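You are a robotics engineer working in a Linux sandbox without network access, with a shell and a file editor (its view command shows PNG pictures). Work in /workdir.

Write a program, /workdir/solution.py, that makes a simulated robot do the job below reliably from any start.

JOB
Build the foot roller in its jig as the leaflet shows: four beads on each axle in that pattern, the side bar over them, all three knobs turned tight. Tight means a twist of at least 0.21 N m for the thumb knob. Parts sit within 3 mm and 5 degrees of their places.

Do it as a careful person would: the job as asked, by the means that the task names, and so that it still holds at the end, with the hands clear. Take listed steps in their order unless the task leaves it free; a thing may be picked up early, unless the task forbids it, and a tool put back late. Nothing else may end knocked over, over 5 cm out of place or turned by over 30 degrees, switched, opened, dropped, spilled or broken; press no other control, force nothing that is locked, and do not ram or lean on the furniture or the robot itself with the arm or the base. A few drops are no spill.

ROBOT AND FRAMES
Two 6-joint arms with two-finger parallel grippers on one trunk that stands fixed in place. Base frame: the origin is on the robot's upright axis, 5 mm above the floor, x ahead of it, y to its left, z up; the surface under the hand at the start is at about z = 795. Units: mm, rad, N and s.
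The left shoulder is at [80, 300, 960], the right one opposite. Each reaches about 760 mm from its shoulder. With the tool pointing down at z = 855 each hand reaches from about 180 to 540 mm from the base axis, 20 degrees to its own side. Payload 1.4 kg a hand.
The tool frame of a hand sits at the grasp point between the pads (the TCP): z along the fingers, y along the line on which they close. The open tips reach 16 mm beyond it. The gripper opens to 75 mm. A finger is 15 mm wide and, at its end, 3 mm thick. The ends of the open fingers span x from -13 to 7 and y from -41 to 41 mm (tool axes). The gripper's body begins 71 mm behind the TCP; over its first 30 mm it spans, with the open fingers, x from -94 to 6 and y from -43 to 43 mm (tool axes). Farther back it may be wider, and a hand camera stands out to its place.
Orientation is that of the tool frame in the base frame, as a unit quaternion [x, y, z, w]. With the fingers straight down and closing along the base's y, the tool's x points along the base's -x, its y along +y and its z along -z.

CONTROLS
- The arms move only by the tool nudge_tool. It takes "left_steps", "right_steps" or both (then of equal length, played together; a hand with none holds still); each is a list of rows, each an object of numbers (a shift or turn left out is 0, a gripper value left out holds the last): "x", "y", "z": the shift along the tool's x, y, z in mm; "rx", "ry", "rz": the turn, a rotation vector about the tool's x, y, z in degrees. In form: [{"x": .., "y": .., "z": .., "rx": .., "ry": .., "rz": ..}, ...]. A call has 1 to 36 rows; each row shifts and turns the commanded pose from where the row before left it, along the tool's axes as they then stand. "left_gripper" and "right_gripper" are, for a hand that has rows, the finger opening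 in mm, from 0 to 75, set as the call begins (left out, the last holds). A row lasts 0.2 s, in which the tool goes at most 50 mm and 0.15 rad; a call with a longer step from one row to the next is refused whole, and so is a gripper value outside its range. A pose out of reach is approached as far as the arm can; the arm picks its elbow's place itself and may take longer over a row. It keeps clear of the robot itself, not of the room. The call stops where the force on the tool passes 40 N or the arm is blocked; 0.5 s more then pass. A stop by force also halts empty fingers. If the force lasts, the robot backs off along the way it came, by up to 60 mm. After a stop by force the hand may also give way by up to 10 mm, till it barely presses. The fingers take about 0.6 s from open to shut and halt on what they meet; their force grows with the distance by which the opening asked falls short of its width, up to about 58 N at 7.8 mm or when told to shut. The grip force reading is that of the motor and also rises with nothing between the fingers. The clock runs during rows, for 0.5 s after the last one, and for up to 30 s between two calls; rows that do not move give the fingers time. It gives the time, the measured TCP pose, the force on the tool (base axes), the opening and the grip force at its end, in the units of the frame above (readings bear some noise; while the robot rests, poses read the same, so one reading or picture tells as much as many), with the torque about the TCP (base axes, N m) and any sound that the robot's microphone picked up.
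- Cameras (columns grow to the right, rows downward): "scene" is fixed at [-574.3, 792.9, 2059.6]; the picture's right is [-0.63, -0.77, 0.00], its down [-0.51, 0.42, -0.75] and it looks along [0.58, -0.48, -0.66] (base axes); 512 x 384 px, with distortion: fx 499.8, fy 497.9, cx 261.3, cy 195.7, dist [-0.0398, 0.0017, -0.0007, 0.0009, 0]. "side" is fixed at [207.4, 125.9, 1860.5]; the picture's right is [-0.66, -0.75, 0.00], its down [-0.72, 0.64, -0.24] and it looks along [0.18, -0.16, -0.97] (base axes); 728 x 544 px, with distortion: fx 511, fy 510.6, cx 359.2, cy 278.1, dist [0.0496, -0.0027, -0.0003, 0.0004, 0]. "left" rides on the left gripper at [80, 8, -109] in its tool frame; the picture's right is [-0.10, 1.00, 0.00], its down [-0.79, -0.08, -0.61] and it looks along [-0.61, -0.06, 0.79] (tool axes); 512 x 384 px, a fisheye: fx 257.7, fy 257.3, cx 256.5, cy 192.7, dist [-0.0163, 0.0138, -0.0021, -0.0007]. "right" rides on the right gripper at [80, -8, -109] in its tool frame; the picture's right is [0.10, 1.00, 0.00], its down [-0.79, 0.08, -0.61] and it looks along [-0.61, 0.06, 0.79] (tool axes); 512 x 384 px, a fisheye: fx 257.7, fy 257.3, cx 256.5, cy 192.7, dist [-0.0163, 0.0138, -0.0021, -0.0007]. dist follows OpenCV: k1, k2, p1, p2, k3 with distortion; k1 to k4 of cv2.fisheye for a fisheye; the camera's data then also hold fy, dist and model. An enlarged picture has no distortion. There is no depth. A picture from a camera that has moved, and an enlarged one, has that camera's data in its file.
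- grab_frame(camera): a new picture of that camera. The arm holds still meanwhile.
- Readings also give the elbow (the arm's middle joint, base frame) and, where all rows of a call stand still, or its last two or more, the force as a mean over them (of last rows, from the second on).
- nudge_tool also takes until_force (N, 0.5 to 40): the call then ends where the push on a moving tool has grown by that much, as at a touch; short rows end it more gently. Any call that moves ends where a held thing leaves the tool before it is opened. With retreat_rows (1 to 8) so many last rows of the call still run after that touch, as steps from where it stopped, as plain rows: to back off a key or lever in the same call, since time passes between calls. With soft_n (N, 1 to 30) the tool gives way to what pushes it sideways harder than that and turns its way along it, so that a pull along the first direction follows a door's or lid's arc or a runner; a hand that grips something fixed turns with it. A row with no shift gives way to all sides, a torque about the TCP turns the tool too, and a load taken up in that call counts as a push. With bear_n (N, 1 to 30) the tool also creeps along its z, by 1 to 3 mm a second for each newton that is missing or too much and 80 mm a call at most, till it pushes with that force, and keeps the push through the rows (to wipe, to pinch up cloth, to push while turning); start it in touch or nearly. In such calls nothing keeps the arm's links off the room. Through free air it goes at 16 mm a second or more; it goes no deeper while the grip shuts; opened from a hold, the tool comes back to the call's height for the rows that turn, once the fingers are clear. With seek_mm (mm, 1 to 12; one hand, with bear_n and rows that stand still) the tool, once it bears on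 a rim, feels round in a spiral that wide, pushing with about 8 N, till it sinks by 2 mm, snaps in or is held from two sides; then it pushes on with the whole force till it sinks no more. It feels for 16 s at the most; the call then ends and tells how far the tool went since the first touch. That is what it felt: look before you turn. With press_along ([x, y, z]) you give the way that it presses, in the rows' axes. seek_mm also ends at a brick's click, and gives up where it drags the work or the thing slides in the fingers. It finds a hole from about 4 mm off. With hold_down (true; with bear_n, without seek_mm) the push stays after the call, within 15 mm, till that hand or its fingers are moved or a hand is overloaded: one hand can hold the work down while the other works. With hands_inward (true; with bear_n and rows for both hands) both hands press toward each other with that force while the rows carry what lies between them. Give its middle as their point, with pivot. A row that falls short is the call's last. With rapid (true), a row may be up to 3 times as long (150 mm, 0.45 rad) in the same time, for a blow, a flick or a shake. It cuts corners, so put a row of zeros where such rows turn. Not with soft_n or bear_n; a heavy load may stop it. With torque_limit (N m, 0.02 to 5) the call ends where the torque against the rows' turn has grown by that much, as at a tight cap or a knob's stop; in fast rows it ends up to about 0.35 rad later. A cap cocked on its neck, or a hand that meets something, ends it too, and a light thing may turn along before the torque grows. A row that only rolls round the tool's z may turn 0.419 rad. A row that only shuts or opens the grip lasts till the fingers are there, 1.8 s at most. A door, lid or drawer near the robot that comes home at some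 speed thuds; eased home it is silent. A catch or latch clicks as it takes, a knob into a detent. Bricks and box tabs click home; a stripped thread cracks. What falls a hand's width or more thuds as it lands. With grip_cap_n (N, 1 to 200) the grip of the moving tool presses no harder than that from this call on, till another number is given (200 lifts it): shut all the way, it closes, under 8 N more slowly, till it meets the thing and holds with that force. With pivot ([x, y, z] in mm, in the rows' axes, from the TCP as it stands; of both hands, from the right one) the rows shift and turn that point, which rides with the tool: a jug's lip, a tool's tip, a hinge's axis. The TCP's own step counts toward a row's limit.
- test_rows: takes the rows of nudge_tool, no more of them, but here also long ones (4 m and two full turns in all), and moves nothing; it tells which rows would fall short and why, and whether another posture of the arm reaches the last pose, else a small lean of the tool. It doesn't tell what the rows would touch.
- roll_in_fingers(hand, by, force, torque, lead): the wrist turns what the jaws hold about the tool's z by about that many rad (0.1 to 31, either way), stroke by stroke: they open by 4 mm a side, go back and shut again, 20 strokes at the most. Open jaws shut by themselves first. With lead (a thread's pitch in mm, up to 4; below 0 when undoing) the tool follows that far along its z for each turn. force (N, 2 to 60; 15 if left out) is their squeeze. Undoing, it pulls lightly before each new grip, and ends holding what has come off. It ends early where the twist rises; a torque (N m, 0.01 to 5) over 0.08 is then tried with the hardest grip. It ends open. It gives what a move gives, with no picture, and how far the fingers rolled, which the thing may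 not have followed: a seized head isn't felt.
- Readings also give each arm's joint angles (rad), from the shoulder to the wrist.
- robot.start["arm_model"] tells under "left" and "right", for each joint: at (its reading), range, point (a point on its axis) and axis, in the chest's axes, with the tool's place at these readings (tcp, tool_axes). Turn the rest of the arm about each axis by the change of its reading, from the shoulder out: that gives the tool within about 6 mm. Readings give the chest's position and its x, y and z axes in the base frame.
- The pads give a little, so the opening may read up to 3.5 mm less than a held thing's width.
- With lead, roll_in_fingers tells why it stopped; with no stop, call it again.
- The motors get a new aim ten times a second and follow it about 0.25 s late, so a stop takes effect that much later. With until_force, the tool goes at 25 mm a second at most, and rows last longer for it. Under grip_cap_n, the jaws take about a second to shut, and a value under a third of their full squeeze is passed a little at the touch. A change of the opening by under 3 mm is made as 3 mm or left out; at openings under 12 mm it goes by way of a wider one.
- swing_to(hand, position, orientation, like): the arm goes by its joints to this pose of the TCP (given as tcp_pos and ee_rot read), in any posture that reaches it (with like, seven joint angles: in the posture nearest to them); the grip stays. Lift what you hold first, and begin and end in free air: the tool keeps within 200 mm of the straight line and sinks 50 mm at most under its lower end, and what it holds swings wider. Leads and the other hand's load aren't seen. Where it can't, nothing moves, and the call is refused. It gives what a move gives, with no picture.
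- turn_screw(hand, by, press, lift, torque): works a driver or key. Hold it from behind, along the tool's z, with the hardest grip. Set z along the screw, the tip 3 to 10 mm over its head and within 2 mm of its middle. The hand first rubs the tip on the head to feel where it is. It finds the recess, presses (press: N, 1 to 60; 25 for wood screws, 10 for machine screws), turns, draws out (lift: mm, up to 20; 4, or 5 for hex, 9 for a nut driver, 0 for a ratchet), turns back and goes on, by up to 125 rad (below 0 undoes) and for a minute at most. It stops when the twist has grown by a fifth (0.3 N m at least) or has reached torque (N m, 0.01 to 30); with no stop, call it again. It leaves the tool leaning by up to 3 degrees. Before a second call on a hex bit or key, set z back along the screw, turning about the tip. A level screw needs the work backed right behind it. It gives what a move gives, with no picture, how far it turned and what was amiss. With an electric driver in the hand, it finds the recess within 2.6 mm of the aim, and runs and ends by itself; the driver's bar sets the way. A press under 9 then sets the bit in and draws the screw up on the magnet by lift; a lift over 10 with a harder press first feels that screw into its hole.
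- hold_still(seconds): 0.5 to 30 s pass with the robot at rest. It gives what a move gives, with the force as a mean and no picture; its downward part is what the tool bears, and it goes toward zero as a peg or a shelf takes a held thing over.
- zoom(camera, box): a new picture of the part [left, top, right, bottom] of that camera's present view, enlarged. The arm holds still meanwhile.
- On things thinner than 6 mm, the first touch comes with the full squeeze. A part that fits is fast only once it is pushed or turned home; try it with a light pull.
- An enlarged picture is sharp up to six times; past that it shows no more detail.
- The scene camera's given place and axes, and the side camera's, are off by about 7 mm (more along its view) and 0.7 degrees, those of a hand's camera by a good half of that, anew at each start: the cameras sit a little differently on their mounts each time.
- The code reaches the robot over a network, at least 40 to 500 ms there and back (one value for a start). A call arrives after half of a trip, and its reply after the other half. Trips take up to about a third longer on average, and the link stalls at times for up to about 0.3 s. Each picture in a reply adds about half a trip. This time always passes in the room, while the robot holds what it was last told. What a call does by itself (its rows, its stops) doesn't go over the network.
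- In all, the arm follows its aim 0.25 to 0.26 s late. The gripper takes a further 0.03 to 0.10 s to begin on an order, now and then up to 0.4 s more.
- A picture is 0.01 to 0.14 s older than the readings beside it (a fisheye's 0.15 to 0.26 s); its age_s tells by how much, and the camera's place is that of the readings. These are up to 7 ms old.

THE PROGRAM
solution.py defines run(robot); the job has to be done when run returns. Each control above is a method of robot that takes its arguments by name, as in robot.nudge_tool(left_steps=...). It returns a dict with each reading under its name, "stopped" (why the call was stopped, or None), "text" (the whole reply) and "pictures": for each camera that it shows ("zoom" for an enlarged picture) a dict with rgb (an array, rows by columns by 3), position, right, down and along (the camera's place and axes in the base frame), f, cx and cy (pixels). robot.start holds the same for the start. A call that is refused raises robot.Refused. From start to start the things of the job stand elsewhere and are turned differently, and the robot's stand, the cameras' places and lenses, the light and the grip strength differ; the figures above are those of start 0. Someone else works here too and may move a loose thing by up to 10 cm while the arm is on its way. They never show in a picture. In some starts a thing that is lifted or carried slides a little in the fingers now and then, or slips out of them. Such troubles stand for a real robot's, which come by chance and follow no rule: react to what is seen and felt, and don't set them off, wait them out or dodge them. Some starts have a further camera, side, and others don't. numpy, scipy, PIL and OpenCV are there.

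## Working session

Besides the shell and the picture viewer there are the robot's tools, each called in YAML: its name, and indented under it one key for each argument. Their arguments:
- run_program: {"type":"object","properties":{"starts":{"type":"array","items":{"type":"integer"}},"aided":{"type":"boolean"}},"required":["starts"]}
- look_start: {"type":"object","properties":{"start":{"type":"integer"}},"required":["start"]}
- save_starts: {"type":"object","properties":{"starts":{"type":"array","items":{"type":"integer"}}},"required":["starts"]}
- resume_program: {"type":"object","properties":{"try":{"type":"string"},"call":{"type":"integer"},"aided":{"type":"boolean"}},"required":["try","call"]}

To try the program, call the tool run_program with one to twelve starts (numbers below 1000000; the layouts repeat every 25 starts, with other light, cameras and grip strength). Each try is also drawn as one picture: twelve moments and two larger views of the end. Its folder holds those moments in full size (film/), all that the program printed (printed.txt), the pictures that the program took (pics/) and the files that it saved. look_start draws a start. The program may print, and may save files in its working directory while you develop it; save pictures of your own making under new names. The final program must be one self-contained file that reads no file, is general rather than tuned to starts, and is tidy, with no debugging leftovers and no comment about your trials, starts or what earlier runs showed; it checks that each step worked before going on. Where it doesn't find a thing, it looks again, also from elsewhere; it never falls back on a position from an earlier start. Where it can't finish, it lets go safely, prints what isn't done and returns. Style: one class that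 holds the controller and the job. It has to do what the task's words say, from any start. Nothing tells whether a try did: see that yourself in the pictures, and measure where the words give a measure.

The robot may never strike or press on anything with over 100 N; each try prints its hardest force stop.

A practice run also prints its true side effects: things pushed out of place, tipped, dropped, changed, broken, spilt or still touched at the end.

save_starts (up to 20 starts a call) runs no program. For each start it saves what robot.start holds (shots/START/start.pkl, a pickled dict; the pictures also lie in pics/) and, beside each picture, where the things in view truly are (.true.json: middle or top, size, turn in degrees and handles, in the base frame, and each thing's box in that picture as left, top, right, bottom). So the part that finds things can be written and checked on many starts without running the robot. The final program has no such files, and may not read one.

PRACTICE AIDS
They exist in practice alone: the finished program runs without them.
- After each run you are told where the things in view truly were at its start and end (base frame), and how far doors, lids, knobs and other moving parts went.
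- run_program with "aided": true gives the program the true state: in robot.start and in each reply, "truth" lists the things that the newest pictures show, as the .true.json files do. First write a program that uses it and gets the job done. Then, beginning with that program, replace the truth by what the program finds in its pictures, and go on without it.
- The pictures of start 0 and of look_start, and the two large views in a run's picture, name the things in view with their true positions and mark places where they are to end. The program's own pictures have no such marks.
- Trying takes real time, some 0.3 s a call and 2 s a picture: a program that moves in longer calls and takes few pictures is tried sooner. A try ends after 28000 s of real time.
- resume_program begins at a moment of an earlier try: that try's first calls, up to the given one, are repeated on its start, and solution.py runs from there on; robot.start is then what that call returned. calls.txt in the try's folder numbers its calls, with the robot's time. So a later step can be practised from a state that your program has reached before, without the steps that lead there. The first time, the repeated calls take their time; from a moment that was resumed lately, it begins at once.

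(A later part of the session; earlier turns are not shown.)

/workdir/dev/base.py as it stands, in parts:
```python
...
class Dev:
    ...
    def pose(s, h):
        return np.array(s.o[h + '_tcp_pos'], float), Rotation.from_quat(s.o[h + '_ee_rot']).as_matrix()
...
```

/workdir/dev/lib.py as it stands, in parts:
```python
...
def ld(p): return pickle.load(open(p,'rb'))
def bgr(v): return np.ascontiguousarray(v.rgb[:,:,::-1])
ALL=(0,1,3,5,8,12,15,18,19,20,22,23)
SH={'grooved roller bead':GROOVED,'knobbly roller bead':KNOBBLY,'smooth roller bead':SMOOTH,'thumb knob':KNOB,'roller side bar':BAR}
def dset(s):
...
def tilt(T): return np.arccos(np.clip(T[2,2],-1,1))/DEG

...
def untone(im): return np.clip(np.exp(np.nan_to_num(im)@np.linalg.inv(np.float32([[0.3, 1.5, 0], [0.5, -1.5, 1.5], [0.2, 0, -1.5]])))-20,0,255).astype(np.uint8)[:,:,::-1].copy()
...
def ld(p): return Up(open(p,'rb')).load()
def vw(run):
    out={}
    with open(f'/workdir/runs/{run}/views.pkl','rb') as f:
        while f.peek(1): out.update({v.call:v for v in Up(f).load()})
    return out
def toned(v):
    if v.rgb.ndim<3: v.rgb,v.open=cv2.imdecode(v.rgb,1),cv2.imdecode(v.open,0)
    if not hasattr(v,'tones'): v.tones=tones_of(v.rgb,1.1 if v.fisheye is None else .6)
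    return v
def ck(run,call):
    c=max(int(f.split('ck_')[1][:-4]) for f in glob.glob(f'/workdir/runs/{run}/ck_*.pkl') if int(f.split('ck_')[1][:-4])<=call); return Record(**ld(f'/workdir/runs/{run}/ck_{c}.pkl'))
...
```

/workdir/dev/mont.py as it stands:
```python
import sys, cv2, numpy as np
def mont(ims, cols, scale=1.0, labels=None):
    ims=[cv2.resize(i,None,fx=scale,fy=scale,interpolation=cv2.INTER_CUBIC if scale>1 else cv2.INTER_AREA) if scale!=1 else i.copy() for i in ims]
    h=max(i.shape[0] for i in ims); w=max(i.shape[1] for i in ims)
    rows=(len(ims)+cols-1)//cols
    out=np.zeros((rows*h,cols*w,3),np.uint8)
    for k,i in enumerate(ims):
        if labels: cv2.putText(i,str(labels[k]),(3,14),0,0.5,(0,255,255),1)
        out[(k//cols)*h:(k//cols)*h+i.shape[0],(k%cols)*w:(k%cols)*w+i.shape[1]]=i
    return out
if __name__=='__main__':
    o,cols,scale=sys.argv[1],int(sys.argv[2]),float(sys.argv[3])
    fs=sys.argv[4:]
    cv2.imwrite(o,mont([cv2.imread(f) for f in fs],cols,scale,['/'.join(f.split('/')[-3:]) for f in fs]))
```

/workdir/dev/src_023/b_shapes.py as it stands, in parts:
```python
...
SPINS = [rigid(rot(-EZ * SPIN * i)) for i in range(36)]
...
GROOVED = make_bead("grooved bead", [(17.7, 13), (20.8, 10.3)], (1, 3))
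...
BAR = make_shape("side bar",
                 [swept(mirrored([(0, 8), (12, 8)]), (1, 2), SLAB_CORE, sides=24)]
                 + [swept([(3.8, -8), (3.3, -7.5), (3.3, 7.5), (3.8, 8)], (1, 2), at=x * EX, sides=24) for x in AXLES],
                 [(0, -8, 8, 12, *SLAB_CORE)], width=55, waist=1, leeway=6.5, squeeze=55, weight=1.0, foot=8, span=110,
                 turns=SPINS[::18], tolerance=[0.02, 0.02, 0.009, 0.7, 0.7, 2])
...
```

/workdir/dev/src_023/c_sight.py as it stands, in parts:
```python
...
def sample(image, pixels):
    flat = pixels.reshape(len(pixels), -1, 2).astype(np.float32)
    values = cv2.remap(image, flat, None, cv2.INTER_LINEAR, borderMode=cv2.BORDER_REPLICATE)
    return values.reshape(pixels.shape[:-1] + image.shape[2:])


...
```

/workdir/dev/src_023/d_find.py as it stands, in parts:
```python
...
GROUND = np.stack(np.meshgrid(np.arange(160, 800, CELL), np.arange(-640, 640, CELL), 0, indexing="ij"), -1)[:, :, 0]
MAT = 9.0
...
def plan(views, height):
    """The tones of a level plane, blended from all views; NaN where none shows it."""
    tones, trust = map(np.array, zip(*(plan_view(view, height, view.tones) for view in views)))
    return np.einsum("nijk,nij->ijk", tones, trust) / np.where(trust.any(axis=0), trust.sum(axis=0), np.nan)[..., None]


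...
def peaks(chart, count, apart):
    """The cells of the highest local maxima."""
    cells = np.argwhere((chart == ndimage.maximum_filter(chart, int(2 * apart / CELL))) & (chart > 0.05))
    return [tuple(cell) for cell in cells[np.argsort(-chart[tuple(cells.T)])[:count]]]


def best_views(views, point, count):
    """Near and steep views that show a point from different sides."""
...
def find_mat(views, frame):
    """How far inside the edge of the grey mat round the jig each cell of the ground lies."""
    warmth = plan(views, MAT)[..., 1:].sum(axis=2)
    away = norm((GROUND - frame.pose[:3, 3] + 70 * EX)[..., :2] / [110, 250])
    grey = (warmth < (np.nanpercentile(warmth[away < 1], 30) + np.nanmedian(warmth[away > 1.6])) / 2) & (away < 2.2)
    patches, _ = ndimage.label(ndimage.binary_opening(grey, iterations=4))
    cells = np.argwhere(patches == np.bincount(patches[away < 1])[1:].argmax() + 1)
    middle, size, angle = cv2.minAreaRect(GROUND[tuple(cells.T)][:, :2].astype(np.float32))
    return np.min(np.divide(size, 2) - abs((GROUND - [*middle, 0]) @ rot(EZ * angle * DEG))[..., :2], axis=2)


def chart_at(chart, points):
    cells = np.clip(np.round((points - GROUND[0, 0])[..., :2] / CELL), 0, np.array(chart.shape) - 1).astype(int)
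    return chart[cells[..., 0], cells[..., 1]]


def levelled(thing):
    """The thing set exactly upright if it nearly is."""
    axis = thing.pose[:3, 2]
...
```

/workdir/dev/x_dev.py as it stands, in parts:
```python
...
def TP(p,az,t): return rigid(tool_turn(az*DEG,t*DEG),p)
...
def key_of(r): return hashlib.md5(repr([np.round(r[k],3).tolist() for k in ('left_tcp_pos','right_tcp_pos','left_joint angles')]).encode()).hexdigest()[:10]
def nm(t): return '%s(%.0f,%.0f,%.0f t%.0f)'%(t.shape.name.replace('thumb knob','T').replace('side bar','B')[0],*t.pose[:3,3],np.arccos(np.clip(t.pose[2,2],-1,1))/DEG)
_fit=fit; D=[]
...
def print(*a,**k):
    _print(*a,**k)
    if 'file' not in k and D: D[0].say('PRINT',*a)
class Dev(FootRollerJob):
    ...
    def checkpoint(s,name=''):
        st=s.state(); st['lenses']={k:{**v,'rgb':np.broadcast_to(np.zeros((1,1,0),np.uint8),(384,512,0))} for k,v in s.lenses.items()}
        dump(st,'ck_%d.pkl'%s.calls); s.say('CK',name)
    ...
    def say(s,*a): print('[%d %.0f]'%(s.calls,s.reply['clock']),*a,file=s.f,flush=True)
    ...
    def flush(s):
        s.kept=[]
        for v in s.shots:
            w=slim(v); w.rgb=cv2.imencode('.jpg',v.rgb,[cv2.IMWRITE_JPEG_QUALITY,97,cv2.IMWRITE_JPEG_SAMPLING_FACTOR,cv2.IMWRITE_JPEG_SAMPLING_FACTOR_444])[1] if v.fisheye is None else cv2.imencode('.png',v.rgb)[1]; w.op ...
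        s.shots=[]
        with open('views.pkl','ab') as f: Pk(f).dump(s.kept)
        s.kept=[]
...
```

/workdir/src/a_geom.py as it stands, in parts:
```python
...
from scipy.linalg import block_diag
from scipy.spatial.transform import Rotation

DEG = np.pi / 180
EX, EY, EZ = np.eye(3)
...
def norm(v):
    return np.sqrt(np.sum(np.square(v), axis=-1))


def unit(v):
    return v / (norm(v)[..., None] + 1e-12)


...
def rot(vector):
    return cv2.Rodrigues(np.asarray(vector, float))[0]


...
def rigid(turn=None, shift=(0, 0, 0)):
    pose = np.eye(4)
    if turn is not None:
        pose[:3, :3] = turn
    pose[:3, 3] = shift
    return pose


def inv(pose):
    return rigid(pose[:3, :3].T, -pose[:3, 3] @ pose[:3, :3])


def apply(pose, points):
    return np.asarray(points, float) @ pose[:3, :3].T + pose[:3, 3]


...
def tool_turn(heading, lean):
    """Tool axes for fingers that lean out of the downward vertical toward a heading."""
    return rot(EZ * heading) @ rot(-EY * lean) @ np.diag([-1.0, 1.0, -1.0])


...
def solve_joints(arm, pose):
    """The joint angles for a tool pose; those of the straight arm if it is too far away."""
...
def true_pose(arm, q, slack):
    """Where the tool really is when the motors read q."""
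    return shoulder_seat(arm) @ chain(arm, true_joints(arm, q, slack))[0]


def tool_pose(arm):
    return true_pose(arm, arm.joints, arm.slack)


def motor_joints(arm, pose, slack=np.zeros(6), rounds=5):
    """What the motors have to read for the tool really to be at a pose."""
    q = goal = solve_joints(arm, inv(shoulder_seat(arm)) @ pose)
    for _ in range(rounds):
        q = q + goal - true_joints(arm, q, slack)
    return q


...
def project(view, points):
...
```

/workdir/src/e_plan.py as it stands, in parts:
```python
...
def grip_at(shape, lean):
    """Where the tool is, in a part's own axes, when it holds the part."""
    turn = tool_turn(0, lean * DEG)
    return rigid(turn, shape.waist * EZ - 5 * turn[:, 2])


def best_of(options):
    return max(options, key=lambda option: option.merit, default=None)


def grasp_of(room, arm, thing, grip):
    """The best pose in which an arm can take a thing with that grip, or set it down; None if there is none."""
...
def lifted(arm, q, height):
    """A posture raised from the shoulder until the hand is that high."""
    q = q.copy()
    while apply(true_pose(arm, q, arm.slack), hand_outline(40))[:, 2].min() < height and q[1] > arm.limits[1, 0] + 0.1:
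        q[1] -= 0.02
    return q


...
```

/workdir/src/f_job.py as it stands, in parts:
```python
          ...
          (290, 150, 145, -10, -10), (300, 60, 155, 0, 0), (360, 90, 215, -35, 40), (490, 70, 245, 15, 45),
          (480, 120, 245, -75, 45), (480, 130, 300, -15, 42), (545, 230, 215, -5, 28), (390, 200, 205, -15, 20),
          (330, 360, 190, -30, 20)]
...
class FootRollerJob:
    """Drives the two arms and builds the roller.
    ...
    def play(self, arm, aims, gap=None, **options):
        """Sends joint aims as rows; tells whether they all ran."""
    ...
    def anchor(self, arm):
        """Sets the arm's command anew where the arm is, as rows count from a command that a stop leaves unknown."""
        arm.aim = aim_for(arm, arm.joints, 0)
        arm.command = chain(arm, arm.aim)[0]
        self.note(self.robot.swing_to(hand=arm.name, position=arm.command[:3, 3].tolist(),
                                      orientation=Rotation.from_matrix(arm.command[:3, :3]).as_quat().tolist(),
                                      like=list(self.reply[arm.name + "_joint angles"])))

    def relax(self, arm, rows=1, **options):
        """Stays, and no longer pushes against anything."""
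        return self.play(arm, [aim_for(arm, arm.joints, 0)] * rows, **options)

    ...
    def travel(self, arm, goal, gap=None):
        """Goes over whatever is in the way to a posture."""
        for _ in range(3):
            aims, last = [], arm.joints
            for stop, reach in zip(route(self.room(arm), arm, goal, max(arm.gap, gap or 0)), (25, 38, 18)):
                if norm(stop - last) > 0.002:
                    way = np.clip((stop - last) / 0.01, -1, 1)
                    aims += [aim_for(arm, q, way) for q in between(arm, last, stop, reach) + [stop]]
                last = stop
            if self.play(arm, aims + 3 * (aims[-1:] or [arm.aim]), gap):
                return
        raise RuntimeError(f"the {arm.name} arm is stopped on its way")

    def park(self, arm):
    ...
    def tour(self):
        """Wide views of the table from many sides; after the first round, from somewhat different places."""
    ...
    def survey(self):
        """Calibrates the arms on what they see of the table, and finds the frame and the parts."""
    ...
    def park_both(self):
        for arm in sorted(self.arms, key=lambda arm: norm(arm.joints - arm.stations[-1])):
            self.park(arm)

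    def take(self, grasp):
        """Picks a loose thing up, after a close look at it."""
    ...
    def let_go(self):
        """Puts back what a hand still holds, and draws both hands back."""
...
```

```bash
cd /workdir/dev; export OMP_NUM_THREADS=1; cat >> lib.py <<'E'
def nm(t): return '%s(%.0f,%.0f,%.0f t%.0f)'%(t.shape.name.replace('thumb knob','T').replace('side bar','B')[0],*t.pose[:3,3],tilt(t.pose))+('/%.2f'%t.score if hasattr(t,'score') else '')
def job(run,call):
    J=FootRollerJob.__new__(FootRollerJob); vars(J).update(vars(ck(run,call))); return J
def tours(run):
    T=[]; last=None
    for v in vw(run).values():
        if v.tag=='tour':
            if last!='tour' or (v.hand=='left' and T[-1][-1].hand=='right'): T.append([])
            T[-1].append(v)
        last=v.tag
    return T
E
cat > t34.py <<'E'
from lib import *
ims=[]
for run,k,p in (('023_start5',1,(344,108,12)),('023_start12',2,(644,147,15)),('023_start23',2,(532,2,20)),('023_start1',2,(384,195,30))):
    V=[toned(v) for v in tours(run)[k]]; p=np.array(p,float)
    for v in best_views(V,p,6):
        u=project(v,p); r=45*258/norm(v.pose[:3,3]-p); M=np.float32([[r/100,0,u[0]-r],[0,r/100,u[1]-r]])
        ims.append(cv2.warpAffine(bgr(v),M,(200,200),flags=cv2.WARP_INVERSE_MAP|cv2.INTER_CUBIC)[::-1,::-1].copy())
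cv2.imwrite('/workdir/v/a.png',mont(ims,6,1.0,['']*len(ims)))
J=job('023_start5',700); t=J.things[0]; print(nm(t),t.pose[:3,2],chart_at(J.mat,t.pose[:3,3]))
a=J.arms[0]; print(solve_joints(a,rigid(tool_turn(-5*DEG,28*DEG),[570,230,1010]))/DEG)
E
python3 t34.py
```

```text
T(344,108,12 t64)/0.59 [-0.9  -0.03  0.44] 14.0
[-8.05 45.53 35.39 71.11 -1.43 -2.69]
```

View /workdir/v/a.png

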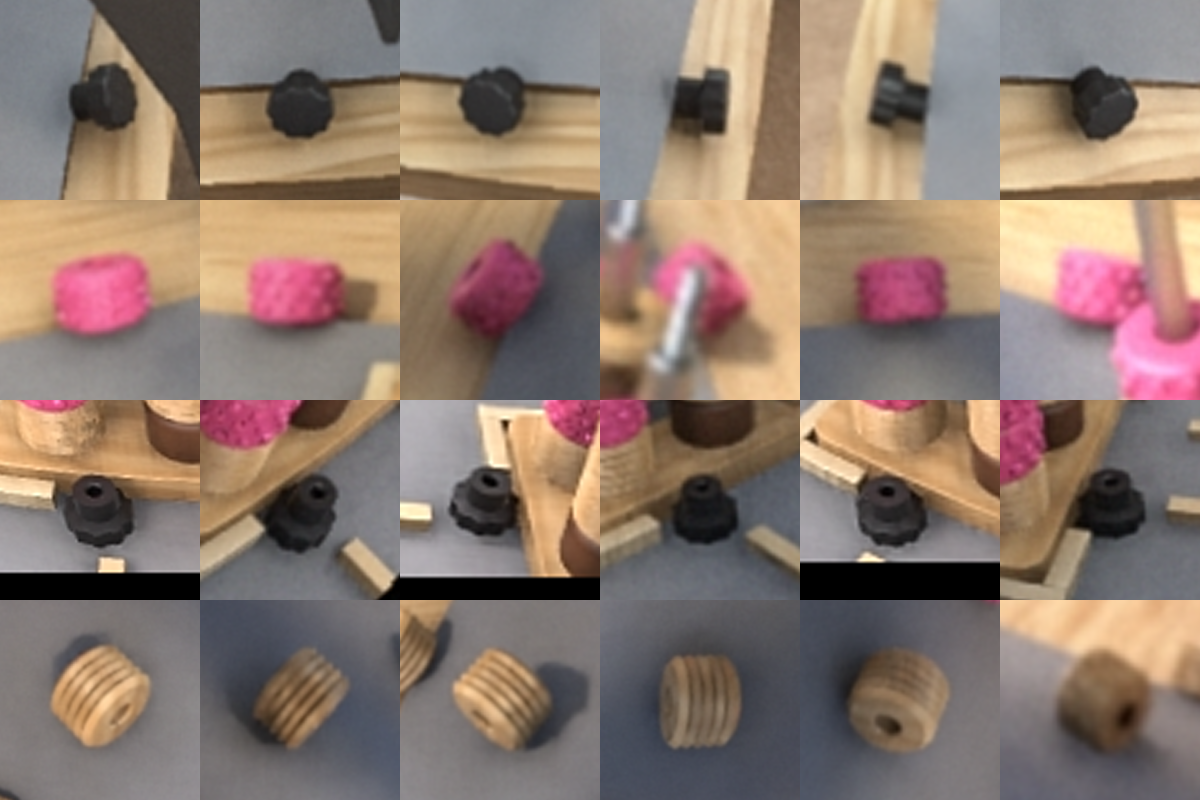

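```bash
cd /workdir; export OMP_NUM_THREADS=1; python3 - <<'E'
p='src/f_job.py'; s=open(p).read()
s=s.replace("(545, 230, 215, -5, 28)","(565, 230, 215, -5, 28)")
s=s.replace('''            if self.play(arm, aims + 3 * (aims[-1:] or [arm.aim]), gap):
                return
''','''            if self.play(arm, aims + 3 * (aims[-1:] or [arm.aim]), gap):
                self.anchor(arm)
                return
''')
open(p,'w').write(s)
p='src/d_find.py'; s=open(p).read()
a=s.index("    middle, size, angle = cv2.minAreaRect"); b=s.index("def chart_at")
s=s[:a]+'''    middle, size, angle = cv2.minAreaRect(GROUND[tuple(cells.T)][:, :2].astype(np.float32))

    def inside(box):
        return np.min(box[2:4] / 2 - abs((GROUND[..., :2] - box[:2]) @ rot(EZ * box[4] * DEG)[:2, :2]), axis=2)

    first = np.r_[middle, size, angle]
    votes = (grey - 0.4) * (inside(first) > -8)
    return inside(minimize(lambda box: -np.sum(votes * np.tanh(inside(box) / 3)), first, tol=1).x)


'''+s[b:]
open(p,'w').write(s)
p='src/a_geom.py'; s=open(p).read()
s=s.replace("from scipy.spatial","from scipy.optimize import minimize\nfrom scipy.spatial")
open(p,'w').write(s)
E
cat > dev/t35.py <<'E'
from lib import *
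ims=[]
for s,k in ((5,0),(23,2),(9,1),(5,1)):
    run='023_start%d'%s; V=[toned(v) for v in tours(run)[k]]; S=ck(run,100); m=find_mat(V,S.frame)
    im=untone(plan(V,MAT)); im[abs(S.mat)<1]=(0,0,255); im[abs(m)<1]=(0,255,0); ims.append(im)
cv2.imwrite('/workdir/v/a.png',mont(ims,2,1.0,['']*4))
E
(cd dev; time python3 t35.py)
cat > dev/x_h.py <<'E'
def scatter(d):
    rng=np.random.default_rng(int(abs(d.frame.pose[0,3]*100)))
    for t in list(d.things):
        try:
            room=d.room(without=t)
            g=best_of(filter(None,(grasp_of(room,a,t,grip_at(t.shape,l)) for a in d.arms for l in (15,30,45))))
            if not g or (t.shape in (GROOVED,) and rng.random()<.3): continue
            d.take(g); a=g.arm; T=tool_pose(a); f=rng.uniform(-.5,.7)
            q=lifted(a,a.joints,200 if f>0 else rng.uniform(60,170)); d.travel(a,q)
            if f>0:
                far=motor_joints(a,TP(d.frame.pose[:3,3]*[1,1,0]+205*EZ,-30*a.side,50)); q=lifted(a,q+f*(far-q),195)
            q=np.clip(q+rng.normal(size=6)*[0,0,0,.2,.2,0],*(a.limits+[.1,-.1]).T)
            d.travel(a,lifted(a,q,195 if f>0 else 70)); a.load=None; d.say('drop',tool_pose(a)[:3,3].round()); d.relax(a,8,gap=75)
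        except LookupError as e: d.say('skip',e); d.let_go()
    d.park_both()
def truth(d):
    T=[]
    for c in ('scene','left','right'): T+=d.robot.grab_frame(camera=c).get('truth',[]); d.calls+=1
    d.data.append(T)
def main(d):
    d.survey(); truth(d); d.checkpoint(); scatter(d); d.tour(); truth(d); d.flush(); d.checkpoint()
E
sed -i 's/t.shape in (GROOVED,)/t.shape is GROOVED/' dev/x_h.py; dev/mk.sh h; ls shots | head -2; python3 -c "
import json,glob
f=glob.glob('/workdir/shots/*/pics/*scene.true.json')+glob.glob('/workdir/shots/*/*scene.true.json'); j=json.load(open(f[0])); print(type(j),str(j)[:500])"
```

```text
0
1
<class 'dict'> {'time_s': 0.0, 'things': [{'name': 'grooved roller bead', 'centre': [532.0, -321.0, 827.0], 'size': [42.0, 42.0, 26.0], 'yaw': 86.0, 'tilt': 0, 'foot_top_z': [814.0, 840.0], 'box': [332, 227, 345, 241]}, {'name': 'knobbly roller bead', 'centre': [569.0, -98.0, 822.0], 'size': [42.0, 42.0, 26.0], 'yaw': -7.0, 'tilt': 16, 'foot_top_z': [803.0, 841.0]}, {'name': 'knobbly roller bead', 'centre': [297.0, -328.0, 827.0], 'size': [42.0, 42.0, 26.0], 'yaw': 43.0, 'tilt': 0, 'foot_top_z': [814.0, 840.0]
real	0m6.730s
user	0m6.785s
sys	0m0.508s
```

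View /workdir/v/a.png

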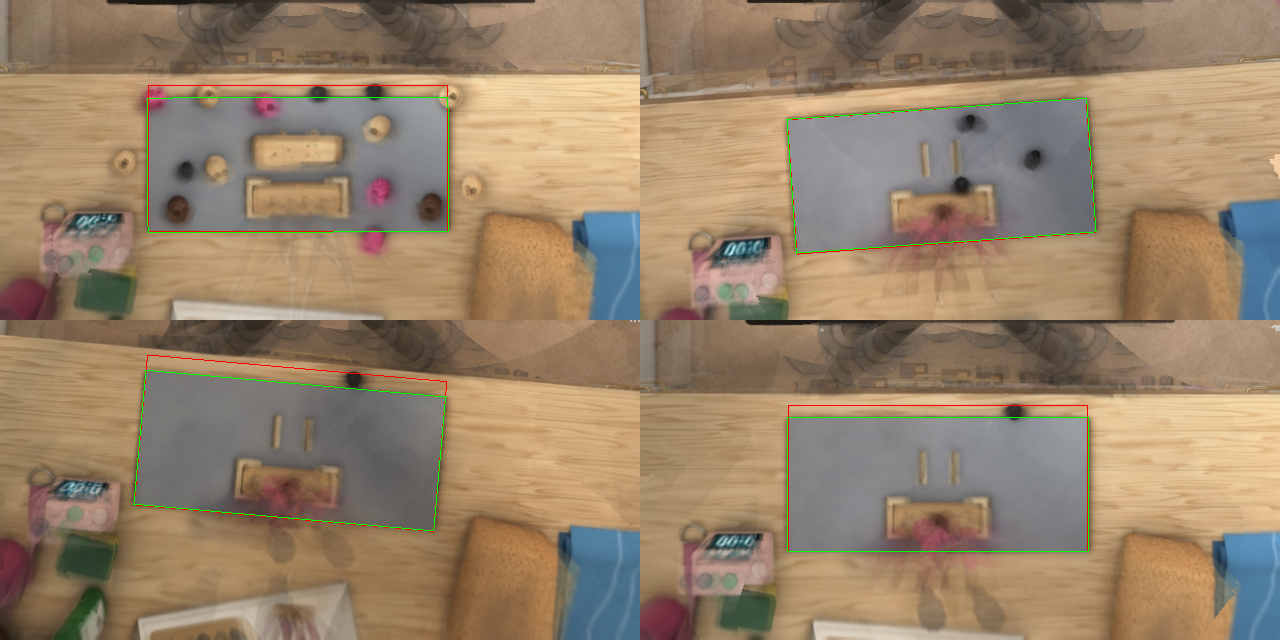

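run_program:
  starts: [10,11,13,14,16,17,21,24]
  aided: true

```text
start 10: the program ran to its end; ended at 556 s after 344 calls; force stops 0; side effects: fr roller03 on the floor; picture: runs/027_start10/film.png
truly, at the start (base frame, mm): grooved roller bead middle [456.0, -154.0, 829.0], turned -91.0 degrees; knobbly roller bead middle [604.0, 271.0, 827.0], turned -166.0 degrees; knobbly roller bead middle [388.0, -249.0, 829.0], turned -33.0 degrees; grooved roller bead middle [317.0, 178.0, 828.0], turned -47.0 degrees; smooth roller bead middle [506.0, 297.0, 829.0], turned -73.0 degrees; grooved roller bead middle [484.0, -238.0, 829.0], turned -139.0 degrees; grooved roller bead middle [399.0, 229.0, 829.0], turned 17.0 degrees; smooth roller bead middle [372.0, -358.0, 820.0], turned 66.0 degrees; grooved roller bead middle [386.0, -144.0, 829.0], turned -67.0 degrees; knobbly roller bead middle [565.0, -164.0, 829.0], turned -10.0 degrees; knobbly roller bead middle [459.0, 176.0, 829.0], turned -91.0 degrees; grooved roller bead middle [349.0, 347.0, 820.0], turned 38.0 degrees; roller side bar middle [420.0, 12.0, 832.0], turned -91.0 degrees; thumb knob middle [335.0, -21.0, 828.0], turned 142.0 degrees; thumb knob middle [536.0, 174.0, 828.0], turned -29.0 degrees; thumb knob middle [325.0, -135.0, 828.0], turned -93.0 degrees
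truly, at the end (base frame, mm):

start 11: the program ran to its end; ended at 619 s after 371 calls; force stops 0; side effects: fr roller20 on the floor; fr knob0 on the floor; picture: runs/027_start11/film.png
truly, at the start (base frame, mm): grooved roller bead middle [588.0, -291.0, 818.0], turned 123.0 degrees; knobbly roller bead middle [599.0, 193.0, 815.0], turned -83.0 degrees; knobbly roller bead middle [521.0, -279.0, 818.0], turned -12.0 degrees; grooved roller bead middle [609.0, 36.0, 813.0], turned 130.0 degrees; smooth roller bead middle [402.0, 296.0, 813.0], turned -173.0 degrees; grooved roller bead middle [504.0, -349.0, 809.0], turned -51.0 degrees; grooved roller bead middle [466.0, 334.0, 809.0], turned -76.0 degrees; smooth roller bead middle [427.0, -363.0, 809.0], turned 68.0 degrees; grooved roller bead middle [339.0, -191.0, 818.0], turned -122.0 degrees; knobbly roller bead middle [410.0, -218.0, 818.0], turned 23.0 degrees; knobbly roller bead middle [494.0, 120.0, 818.0], turned 36.0 degrees; grooved roller bead middle [531.0, 216.0, 818.0], turned 15.0 degrees; roller side bar middle [422.0, -19.0, 821.0], turned -89.0 degrees; thumb knob middle [313.0, 72.0, 807.0], turned 109.0 degrees; thumb knob middle [338.0, 160.0, 816.0], turned -105.0 degrees; thumb knob middle [361.0, 89.0, 816.0], turned -166.0 degrees
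truly, at the end (base frame, mm):

start 13: the program ran to its end; ended at 594 s after 359 calls; force stops 0; side effects: none; picture: runs/027_start13/film.png
truly, at the start (base frame, mm): grooved roller bead middle [489.0, -204.0, 826.0], turned 58.0 degrees; knobbly roller bead middle [532.0, 258.0, 822.0], turned -132.0 degrees; knobbly roller bead middle [317.0, -382.0, 817.0], turned -108.0 degrees; grooved roller bead middle [455.0, 126.0, 826.0], turned -160.0 degrees; smooth roller bead middle [296.0, 251.0, 826.0], turned 87.0 degrees; grooved roller bead middle [436.0, -384.0, 817.0], turned -75.0 degrees; grooved roller bead middle [361.0, 313.0, 817.0], turned 31.0 degrees; smooth roller bead middle [487.0, -272.0, 826.0], turned -87.0 degrees; grooved roller bead middle [326.0, -245.0, 826.0], turned -78.0 degrees; knobbly roller bead middle [390.0, -261.0, 826.0], turned -2.0 degrees; knobbly roller bead middle [364.0, 136.0, 826.0], turned 1.0 degrees; grooved roller bead middle [443.0, 204.0, 826.0], turned -92.0 degrees; roller side bar middle [357.0, -38.0, 829.0], turned -87.0 degrees; thumb knob middle [250.0, -124.0, 816.0], turned 23.0 degrees; thumb knob middle [376.0, -166.0, 825.0], turned -112.0 degrees; thumb knob middle [284.0, 146.0, 825.0], turned -40.0 degrees
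truly, at the end (base frame, mm): grooved roller bead middle [489.0, -204.0, 826.0], turned 58.0 degrees; knobbly roller bead middle [483.0, 208.0, 826.0], turned -150.0 degrees; knobbly roller bead middle [475.0, -262.0, 826.0], turned -47.0 degrees; grooved roller bead middle [398.0, 23.0, 834.0], turned 119.0 degrees; smooth roller bead middle [409.0, -63.0, 834.0], turned 105.0 degrees; grooved roller bead middle [472.0, -150.0, 833.0], turned -132.0 degrees; grooved roller bead middle [361.0, 313.0, 817.0], turned 31.0 degrees; smooth roller bead middle [641.0, 106.0, 826.0], turned -66.0 degrees; grooved roller bead middle [337.0, -276.0, 826.0], turned -81.0 degrees; knobbly roller bead middle [428.0, -319.0, 826.0], turned 118.0 degrees; knobbly roller bead middle [406.0, 127.0, 826.0], turned -62.0 degrees; grooved roller bead middle [439.0, 204.0, 826.0], turned -91.0 degrees; roller side bar middle [343.0, -67.0, 829.0], turned -102.0 degrees; thumb knob middle [320.0, -115.0, 849.0], turned 22.0 degrees; thumb knob middle [296.0, -61.0, 828.0], turned -33.0 degrees; thumb knob middle [380.0, 65.0, 825.0], turned -40.0 degrees

start 14: the program ran to its end; ended at 530 s after 321 calls; force stops 0; side effects: fr knob1 is still touched; picture: runs/027_start14/film.png
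truly, at the start (base frame, mm): grooved roller bead middle [375.0, -206.0, 816.0], turned -162.0 degrees; knobbly roller bead middle [524.0, 86.0, 812.0], turned -150.0 degrees; knobbly roller bead middle [248.0, -355.0, 814.0], turned -70.0 degrees; grooved roller bead middle [448.0, 105.0, 816.0], turned -73.0 degrees; smooth roller bead middle [254.0, 145.0, 816.0], turned -41.0 degrees; grooved roller bead middle [448.0, -306.0, 816.0], turned -98.0 degrees; grooved roller bead middle [403.0, 328.0, 807.0], turned 68.0 degrees; smooth roller bead middle [424.0, -405.0, 807.0], turned 11.0 degrees; grooved roller bead middle [525.0, -249.0, 814.0], turned -48.0 degrees; knobbly roller bead middle [261.0, -159.0, 816.0], turned -4.0 degrees; knobbly roller bead middle [368.0, 125.0, 816.0], turned 34.0 degrees; grooved roller bead middle [327.0, 235.0, 816.0], turned -45.0 degrees; roller side bar middle [340.0, -53.0, 819.0], turned -89.0 degrees; thumb knob middle [228.0, 35.0, 806.0], turned -41.0 degrees; thumb knob middle [268.0, -55.0, 815.0], turned -89.0 degrees; thumb knob middle [333.0, -278.0, 815.0], turned -24.0 degrees
truly, at the end (base frame, mm):

start 16: the program ran to its end; ended at 653 s after 329 calls; force stops 0; side effects: fr roller13 on the floor; fr knob1 on the floor; picture: runs/027_start16/film.png
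truly, at the start (base frame, mm): grooved roller bead middle [583.0, -416.0, 815.0], turned 113.0 degrees; knobbly roller bead middle [601.0, 58.0, 817.0], turned 12.0 degrees; knobbly roller bead middle [338.0, -391.0, 817.0], turned 41.0 degrees; grooved roller bead middle [343.0, -1.0, 817.0], turned 12.0 degrees; smooth roller bead middle [519.0, 238.0, 808.0], turned -135.0 degrees; grooved roller bead middle [504.0, -410.0, 817.0], turned -98.0 degrees; grooved roller bead middle [397.0, 174.0, 813.0], turned -123.0 degrees; smooth roller bead middle [379.0, -472.0, 808.0], turned 70.0 degrees; grooved roller bead middle [589.0, -324.0, 815.0], turned -16.0 degrees; knobbly roller bead middle [445.0, -314.0, 817.0], turned -173.0 degrees; knobbly roller bead middle [584.0, -13.0, 817.0], turned -38.0 degrees; grooved roller bead middle [426.0, 102.0, 817.0], turned -101.0 degrees; roller side bar middle [424.0, -146.0, 820.0], turned -95.0 degrees; thumb knob middle [361.0, -95.0, 816.0], turned -103.0 degrees; thumb knob middle [331.0, -193.0, 816.0], turned 108.0 degrees; thumb knob middle [603.0, -242.0, 807.0], turned -57.0 degrees
truly, at the end (base frame, mm):

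start 17: the program ran to its end; ended at 622 s after 371 calls; force stops 0; side effects: fr roller02 on the floor; fr roller23 on the floor; picture: runs/027_start17/film.png
truly, at the start (base frame, mm): grooved roller bead middle [416.0, -227.0, 829.0], turned 117.0 degrees; knobbly roller bead middle [548.0, 80.0, 829.0], turned 156.0 degrees; knobbly roller bead middle [292.0, -352.0, 829.0], turned 47.0 degrees; grooved roller bead middle [319.0, 81.0, 829.0], turned 81.0 degrees; smooth roller bead middle [446.0, 226.0, 827.0], turned 160.0 degrees; grooved roller bead middle [443.0, -360.0, 829.0], turned 13.0 degrees; grooved roller bead middle [342.0, 234.0, 826.0], turned -69.0 degrees; smooth roller bead middle [362.0, -387.0, 826.0], turned 10.0 degrees; grooved roller bead middle [344.0, -270.0, 829.0], turned -66.0 degrees; knobbly roller bead middle [517.0, -349.0, 829.0], turned 121.0 degrees; knobbly roller bead middle [548.0, 141.0, 829.0], turned -93.0 degrees; grooved roller bead middle [364.0, 150.0, 829.0], turned 25.0 degrees; roller side bar middle [389.0, -79.0, 832.0], turned -93.0 degrees; thumb knob middle [336.0, -207.0, 828.0], turned -91.0 degrees; thumb knob middle [439.0, 93.0, 828.0], turned -45.0 degrees; thumb knob middle [317.0, -46.0, 828.0], turned 161.0 degrees
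truly, at the end (base frame, mm): grooved roller bead middle [419.0, -228.0, 829.0], turned 116.0 degrees; knobbly roller bead middle [591.0, 47.0, 828.0], turned -86.0 degrees; knobbly roller bead middle [-640.0, -1257.0, 20.0], turned -104.0 degrees; grooved roller bead middle [325.0, -13.0, 829.0], turned 75.0 degrees; smooth roller bead middle [420.0, 135.0, 829.0], turned -165.0 degrees; grooved roller bead middle [742.0, -399.0, 820.0], turned 125.0 degrees; grooved roller bead middle [337.0, 752.0, 828.0], turned 115.0 degrees; smooth roller bead middle [287.0, -435.0, 820.0], turned -45.0 degrees; grooved roller bead middle [364.0, -261.0, 829.0], turned -80.0 degrees; knobbly roller bead middle [751.0, -359.0, 820.0], turned 127.0 degrees; knobbly roller bead middle [877.0, 196.0, 828.0], turned -73.0 degrees; grooved roller bead middle [165.0, 1220.0, 28.0], turned -93.0 degrees; roller side bar middle [392.0, -33.0, 832.0], turned -84.0 degrees; thumb knob middle [382.0, -214.0, 828.0], turned -69.0 degrees; thumb knob middle [509.0, 99.0, 828.0], turned -150.0 degrees; thumb knob middle [273.0, -14.0, 822.0], turned -114.0 degrees

start 21: the program ran to its end; ended at 625 s after 343 calls; force stops 0; side effects: none; picture: runs/027_start21/film.png
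truly, at the start (base frame, mm): grooved roller bead middle [427.0, -189.0, 820.0], turned -95.0 degrees; knobbly roller bead middle [564.0, 114.0, 820.0], turned -12.0 degrees; knobbly roller bead middle [419.0, -387.0, 811.0], turned 12.0 degrees; grooved roller bead middle [329.0, 141.0, 820.0], turned -157.0 degrees; smooth roller bead middle [533.0, 243.0, 820.0], turned 163.0 degrees; grooved roller bead middle [392.0, -320.0, 820.0], turned 86.0 degrees; grooved roller bead middle [423.0, 203.0, 820.0], turned 153.0 degrees; smooth roller bead middle [471.0, -288.0, 820.0], turned 179.0 degrees; grooved roller bead middle [310.0, -150.0, 820.0], turned 106.0 degrees; knobbly roller bead middle [578.0, -182.0, 816.0], turned -137.0 degrees; knobbly roller bead middle [438.0, 135.0, 820.0], turned 161.0 degrees; grooved roller bead middle [391.0, 296.0, 816.0], turned -22.0 degrees; roller side bar middle [403.0, -21.0, 823.0], turned -95.0 degrees; thumb knob middle [337.0, 51.0, 819.0], turned -95.0 degrees; thumb knob middle [487.0, -202.0, 819.0], turned -67.0 degrees; thumb knob middle [289.0, -73.0, 810.0], turned 81.0 degrees
truly, at the end (base frame, mm):

start 24: the program ran to its end; ended at 681 s after 378 calls; force stops 0; side effects: fr roller20 is still touched; fr roller22 is still touched; fr roller23 is still touched; picture: runs/027_start24/film.png
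truly, at the start (base frame, mm): grooved roller bead middle [365.0, -231.0, 818.0], turned 109.0 degrees; knobbly roller bead middle [503.0, 85.0, 818.0], turned -148.0 degrees; knobbly roller bead middle [286.0, -349.0, 818.0], turned 71.0 degrees; grooved roller bead middle [226.0, -9.0, 814.0], turned 176.0 degrees; smooth roller bead middle [455.0, 203.0, 818.0], turned 82.0 degrees; grooved roller bead middle [386.0, -371.0, 818.0], turned -143.0 degrees; grooved roller bead middle [366.0, 119.0, 818.0], turned 113.0 degrees; smooth roller bead middle [460.0, -359.0, 818.0], turned 167.0 degrees; grooved roller bead middle [264.0, -215.0, 818.0], turned 7.0 degrees; knobbly roller bead middle [378.0, -300.0, 818.0], turned -151.0 degrees; knobbly roller bead middle [227.0, 91.0, 815.0], turned 139.0 degrees; grooved roller bead middle [222.0, 194.0, 814.0], turned 123.0 degrees; roller side bar middle [339.0, -76.0, 821.0], turned -89.0 degrees; thumb knob middle [395.0, 63.0, 817.0], turned -78.0 degrees; thumb knob middle [268.0, -77.0, 817.0], turned -89.0 degrees; thumb knob middle [307.0, -278.0, 817.0], turned 150.0 degrees
truly, at the end (base frame, mm):
```

```bash
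cd /workdir/dev; export OMP_NUM_THREADS=1; grep -h "skip\|STOP\|Error" ../runs/027_*/log.txt | cut -c1-130; cat > t36.py <<'E'
from lib import *
import re
R=[]
for d in sorted(glob.glob('/workdir/runs/027_*')):
    arms,data,moves=ld(d+'/data.pkl'); M={c:m for c,_,m in moves}
    T=list({(t['name'],tuple(t['centre'])):t for t in data[1]}.values()); z0=min(t['foot_top_z'][0] for t in data[0])
    for l in open(d+'/log.txt'):
        m=re.search(r'take (\w+) (\w)\(.*lean (\d+)',l)
        if m: k=int(m[1]=='right'); kind=m[2]; lean=int(m[3])
        if ' drop ' in l:
            c=int(l[1:].split()[0]); P=true_pose(arms[k],M[c][k][1],np.zeros(6))@inv(grip_at(GROOVED,lean))
            C=[t for t in T if t['name'][0]=={'T':'t','B':'r'}.get(kind,kind)]
            t=min(C,key=lambda t:norm(t['centre'][:2]-P[:2,3])) if C else dict(centre=[0,0,0],tilt=-1)
            R.append((kind,round(tilt(P)),round(P[2,3]),round(norm(t['centre'][:2]-P[:2,3])),t['tilt']))
    print(d[-2:],len(T),end='; ')
print()
for ks in ('gks','T','B'): print(ks,' '.join('%d/%d>%d/%d'%r[1:] for r in sorted(R,key=lambda r:r[1]) if r[0] in ks))
E
python3 t36.py
```

```text
[237 410] skip the grooved bead isn't where it was seen
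[175 318] skip the thumb knob isn't where it was seen
[194 351] skip the grooved bead isn't where it was seen
[212 380] skip the grooved bead isn't where it was seen
[217 389] skip the thumb knob isn't where it was seen
[192 406] skip the knobbly bead isn't where it was seen
[211 446] skip the thumb knob isn't where it was seen
[250 448] skip the grooved bead isn't where it was seen
[143 291] skip the thumb knob isn't where it was seen
10 0; 11 0; 13 16; 14 0; 16 0; 17 16; 21 0; 24 0; 
gks 2/230>737/-1 3/206>609/-1 4/152>456/-1 5/112>430/-1 6/162>631/-1 8/161>73/180 10/129>440/-1 11/100>11/0 11/109>607/-1 12/150>65/180 13/139>568/-1 13/207>72/90 15/109>43/180 15/213>419/-1 15/220>507/-1 17/235>592/-1 17/213>583/-1 17/218>248/-1 17/156>321/-1 18/165>497/-1 19/163>190/0 20/204>479/-1 20/217>541/-1 20/213>492/-1 20/211>496/-1 21/218>596/-1 21/95>449/-1 22/142>654/-1 23/209>528/-1 23/222>145/90 24/175>417/-1 24/205>499/-1 25/217>586/-1 25/106>265/-1 26/208>37/0 26/88>59/180 28/218>457/-1 28/120>31/90 29/229>517/-1 29/209>414/-1 30/218>308/-1 31/231>519/-1 31/229>620/-1 31/212>47/0 32/253>574/-1 33/195>677/-1 33/101>19/0 33/236>352/-1 33/235>466/-1 33/234>134/0 34/183>340/-1 34/224>440/-1 35/236>528/-1 35/227>532/-1 36/221>493/-1 37/240>581/-1 37/226>314/-1 37/234>478/-1 38/223>428/90 38/232>528/-1 39/246>257/0 39/238>591/-1 40/238>58/180 42/231>10/0 43/249>575/-1 44/256>556/-1 46/261>136/90 46/264>503/-1 47/278>135/90 50/282>545/-1
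T 4/123>291/-1 9/204>355/-1 10/169>322/-1 11/140>49/180 17/213>414/-1 18/218>59/180 18/139>77/95 18/126>262/-1 21/209>366/-1 24/213>377/-1 25/215>426/-1 27/120>25/0 30/224>16/0 31/173>19/0 33/216>320/-1 36/239>326/-1 37/240>399/-1 38/224>654/-1 42/259>434/-1 56/350>520/-1
B 4/87>400/-1 5/216>460/-1 13/214>354/-1 16/160>413/-1 21/226>12/0 22/199>463/-1 28/218>395/-1 33/215>91/176
```

```bash
cd /workdir/dev; export OMP_NUM_THREADS=1; cat > t37.py <<'E'
from lib import *
def plan_view(view, height, image):
    coarse = cv2.resize(GROUND + np.multiply.outer(height, EZ), None, fx=0.25, fy=0.25)
    sight = view.pose[:3, 3] - coarse
    trust = np.maximum(unit(sight)[..., 2] - 0.4, 1e-4) ** 1.5 * 400 / norm(sight)
    fine = cv2.resize(np.dstack([project(view, coarse), trust]).astype(np.float32), None, fx=4, fy=4)
    return sample(image, fine[..., :2]), fine[..., 2] * sample(view.open, fine[..., :2])
def unrest(views,floor):
    tones, trust = map(np.array, zip(*(plan_view(view, floor, view.tones) for view in views)))
    det=np.array([cv2.GaussianBlur(t,(0,0),.8)-cv2.GaussianBlur(t,(0,0),4) for t in tones]); trust=np.array([cv2.erode(t,np.ones((11,11))) for t in trust])
    w=trust/(trust.sum(0)+.05); mean=np.einsum('nijk,nij->ijk',det,w)
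    return cv2.GaussianBlur((w*np.sqrt(norm(det-mean))).sum(0),(0,0),4)
ims=[]
for s in (13,21):
    run='027_start%d'%s; V=[toned(v) for v in tours(run)[1]]; S=ck(run,100); fl=np.where(S.mat>0,MAT,0)
    u=unrest(V,fl); im=untone(plan(V,fl+12))
    for i,c in enumerate(peaks(u*(S.mat>-170),40,20)): cv2.putText(im,str(i),(int(c[1])-4,int(c[0])+4),0,.35,(0,255,0))
    ims+=[im,cv2.cvtColor(np.uint8(np.clip((u-.05)*700,0,255)),8)]
cv2.imwrite('/workdir/v/a.png',mont(ims,2,1.0,['']*4))
E
time python3 t37.py
```

```text
Traceback (most recent call last):
  File "/workdir/dev/t37.py", line 16, in <module>
    u=unrest(V,fl); im=untone(plan(V,fl+12))
                              ~~~~^^^^^^^^^
  File "/workdir/src/d_find.py", line 21, in plan
    tones, trust = map(np.array, zip(*(plan_view(view, height, view.tones) for view in views)))
                                 ~~~^^^^^^^^^^^^^^^^^^^^^^^^^^^^^^^^^^^^^^^^^^^^^^^^^^^^^^^^^^
  File "/workdir/src/d_find.py", line 21, in <genexpr>
    tones, trust = map(np.array, zip(*(plan_view(view, height, view.tones) for view in views)))
                                       ~~~~~~~~~^^^^^^^^^^^^^^^^^^^^^^^^^^
  File "/workdir/src/d_find.py", line 12, in plan_view
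    coarse = cv2.resize(GROUND, None, fx=0.25, fy=0.25) + height * EZ
                                                          ~~~~~~~^~~~
ValueError: operands could not be broadcast together with shapes (320,640) (3,) 

real	0m1.533s
user	0m1.167s
sys	0m0.426s
```

View /workdir/v/a.png

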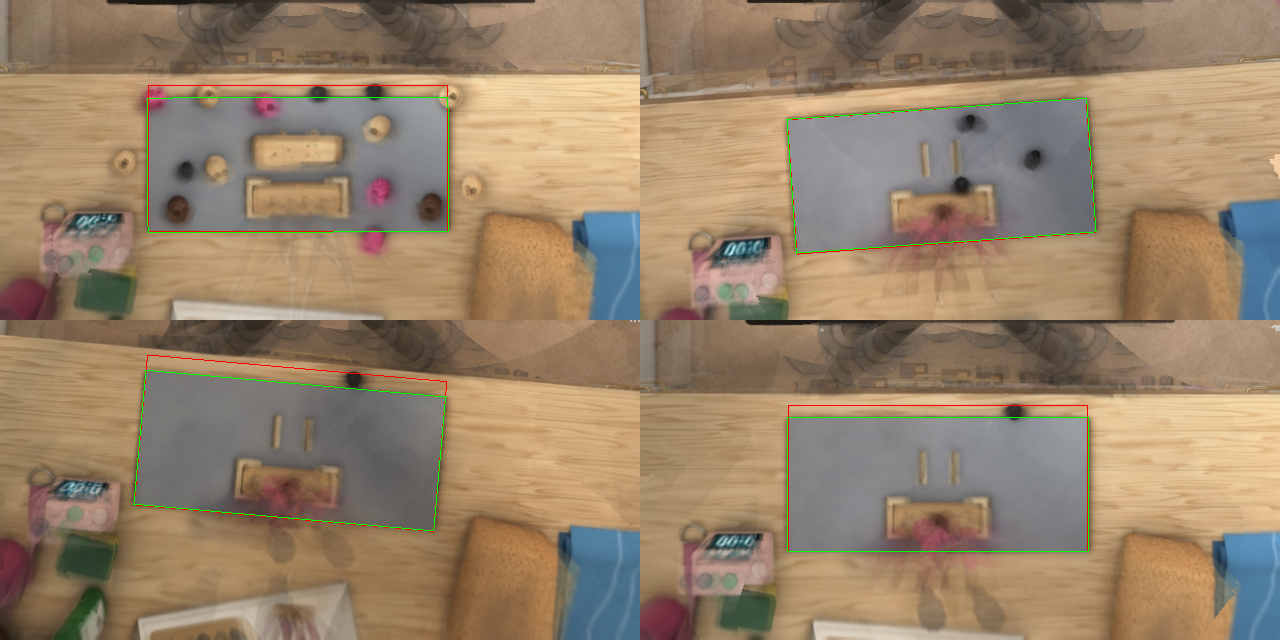

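```bash
cd /workdir/dev; export OMP_NUM_THREADS=1; sed -i 's/plan(V,fl+12)/plan(V,20)/' t37.py; rm ../v/a.png; time python3 t37.py
```

```text
real	0m2.896s
user	0m2.527s
sys	0m0.604s
```

View /workdir/v/a.png

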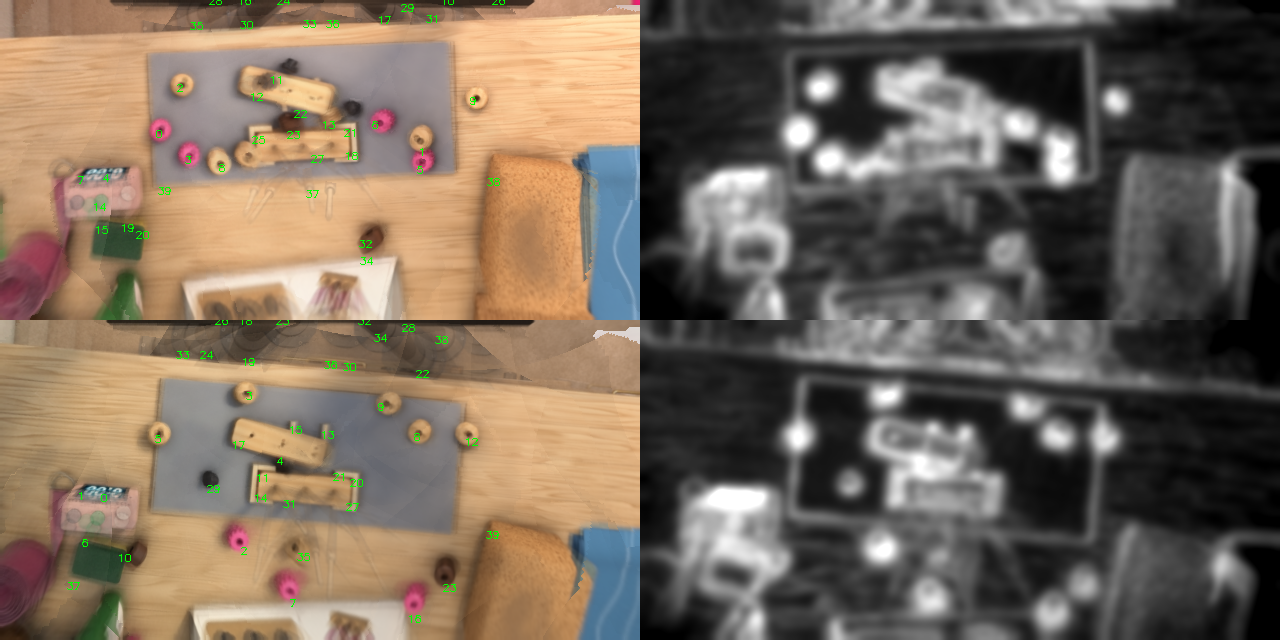

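```bash
cd /workdir/dev; export OMP_NUM_THREADS=1; cat > t38.py <<'E'
from lib import *
ims=[]
for s,k,h in ((5,1,-8),(23,2,-4),(9,1,-8),(9,1,0)):
    run='023_start%d'%s; V=[toned(v) for v in tours(run)[k]]; S=ck(run,100); F=S.frame.pose
    if F[0,1]>0: F=F@SPINS[18]
    P=apply(F,np.stack(np.meshgrid(np.arange(-130,130,.5),np.arange(-50,150,.5),h),-1)[:,:,0]); acc=0;W=1e-9
    for v in V:
        u=project(v,P); w=sample(v.open,u)*unit(v.pose[:3,3]-P)[...,2]**4/norm(v.pose[:3,3]-P)**2*1e5; acc+=w[...,None]*sample(bgr(v),u); W+=w
    im=np.uint8(acc/W[...,None]); im[::20,::20]=(0,255,0); im[100::100,::4]=(255,0,0); im[::4,60::100]=(255,0,0); ims.append(im)
cv2.imwrite('/workdir/v/a.png',mont(ims,2,1.0,['']*4))
for d in sorted(glob.glob('/workdir/runs/027_*'))[:5]:
    S=ck(os.path.basename(d),100); F=S.frame.pose
    if F[0,1]>0: F=F@SPINS[18]
    L=apply(inv(F),GROUND[S.mat>0]); print(L.min(0).round(),L.max(0).round(),[apply(inv(F),t.pose[:3,3]).round() for t in S.things if t.shape is BAR])
E
time python3 t38.py
```

```text
[-301.  -74.  -23.] [301. 196. -23.] [array([ 0., 98.,  1.])]
[-301.  -73.  -23.] [300. 196. -23.] [array([ 0., 99.,  2.])]
[-301.  -75.  -24.] [300. 196. -24.] [array([-0., 98.,  1.])]
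[-301.  -74.  -23.] [301. 196. -23.] [array([ 1., 98.,  1.])]
[-301.  -74.  -24.] [301. 197. -24.] [array([-0., 98.,  1.])]
real	0m4.033s
user	0m3.924s
sys	0m0.231s
```

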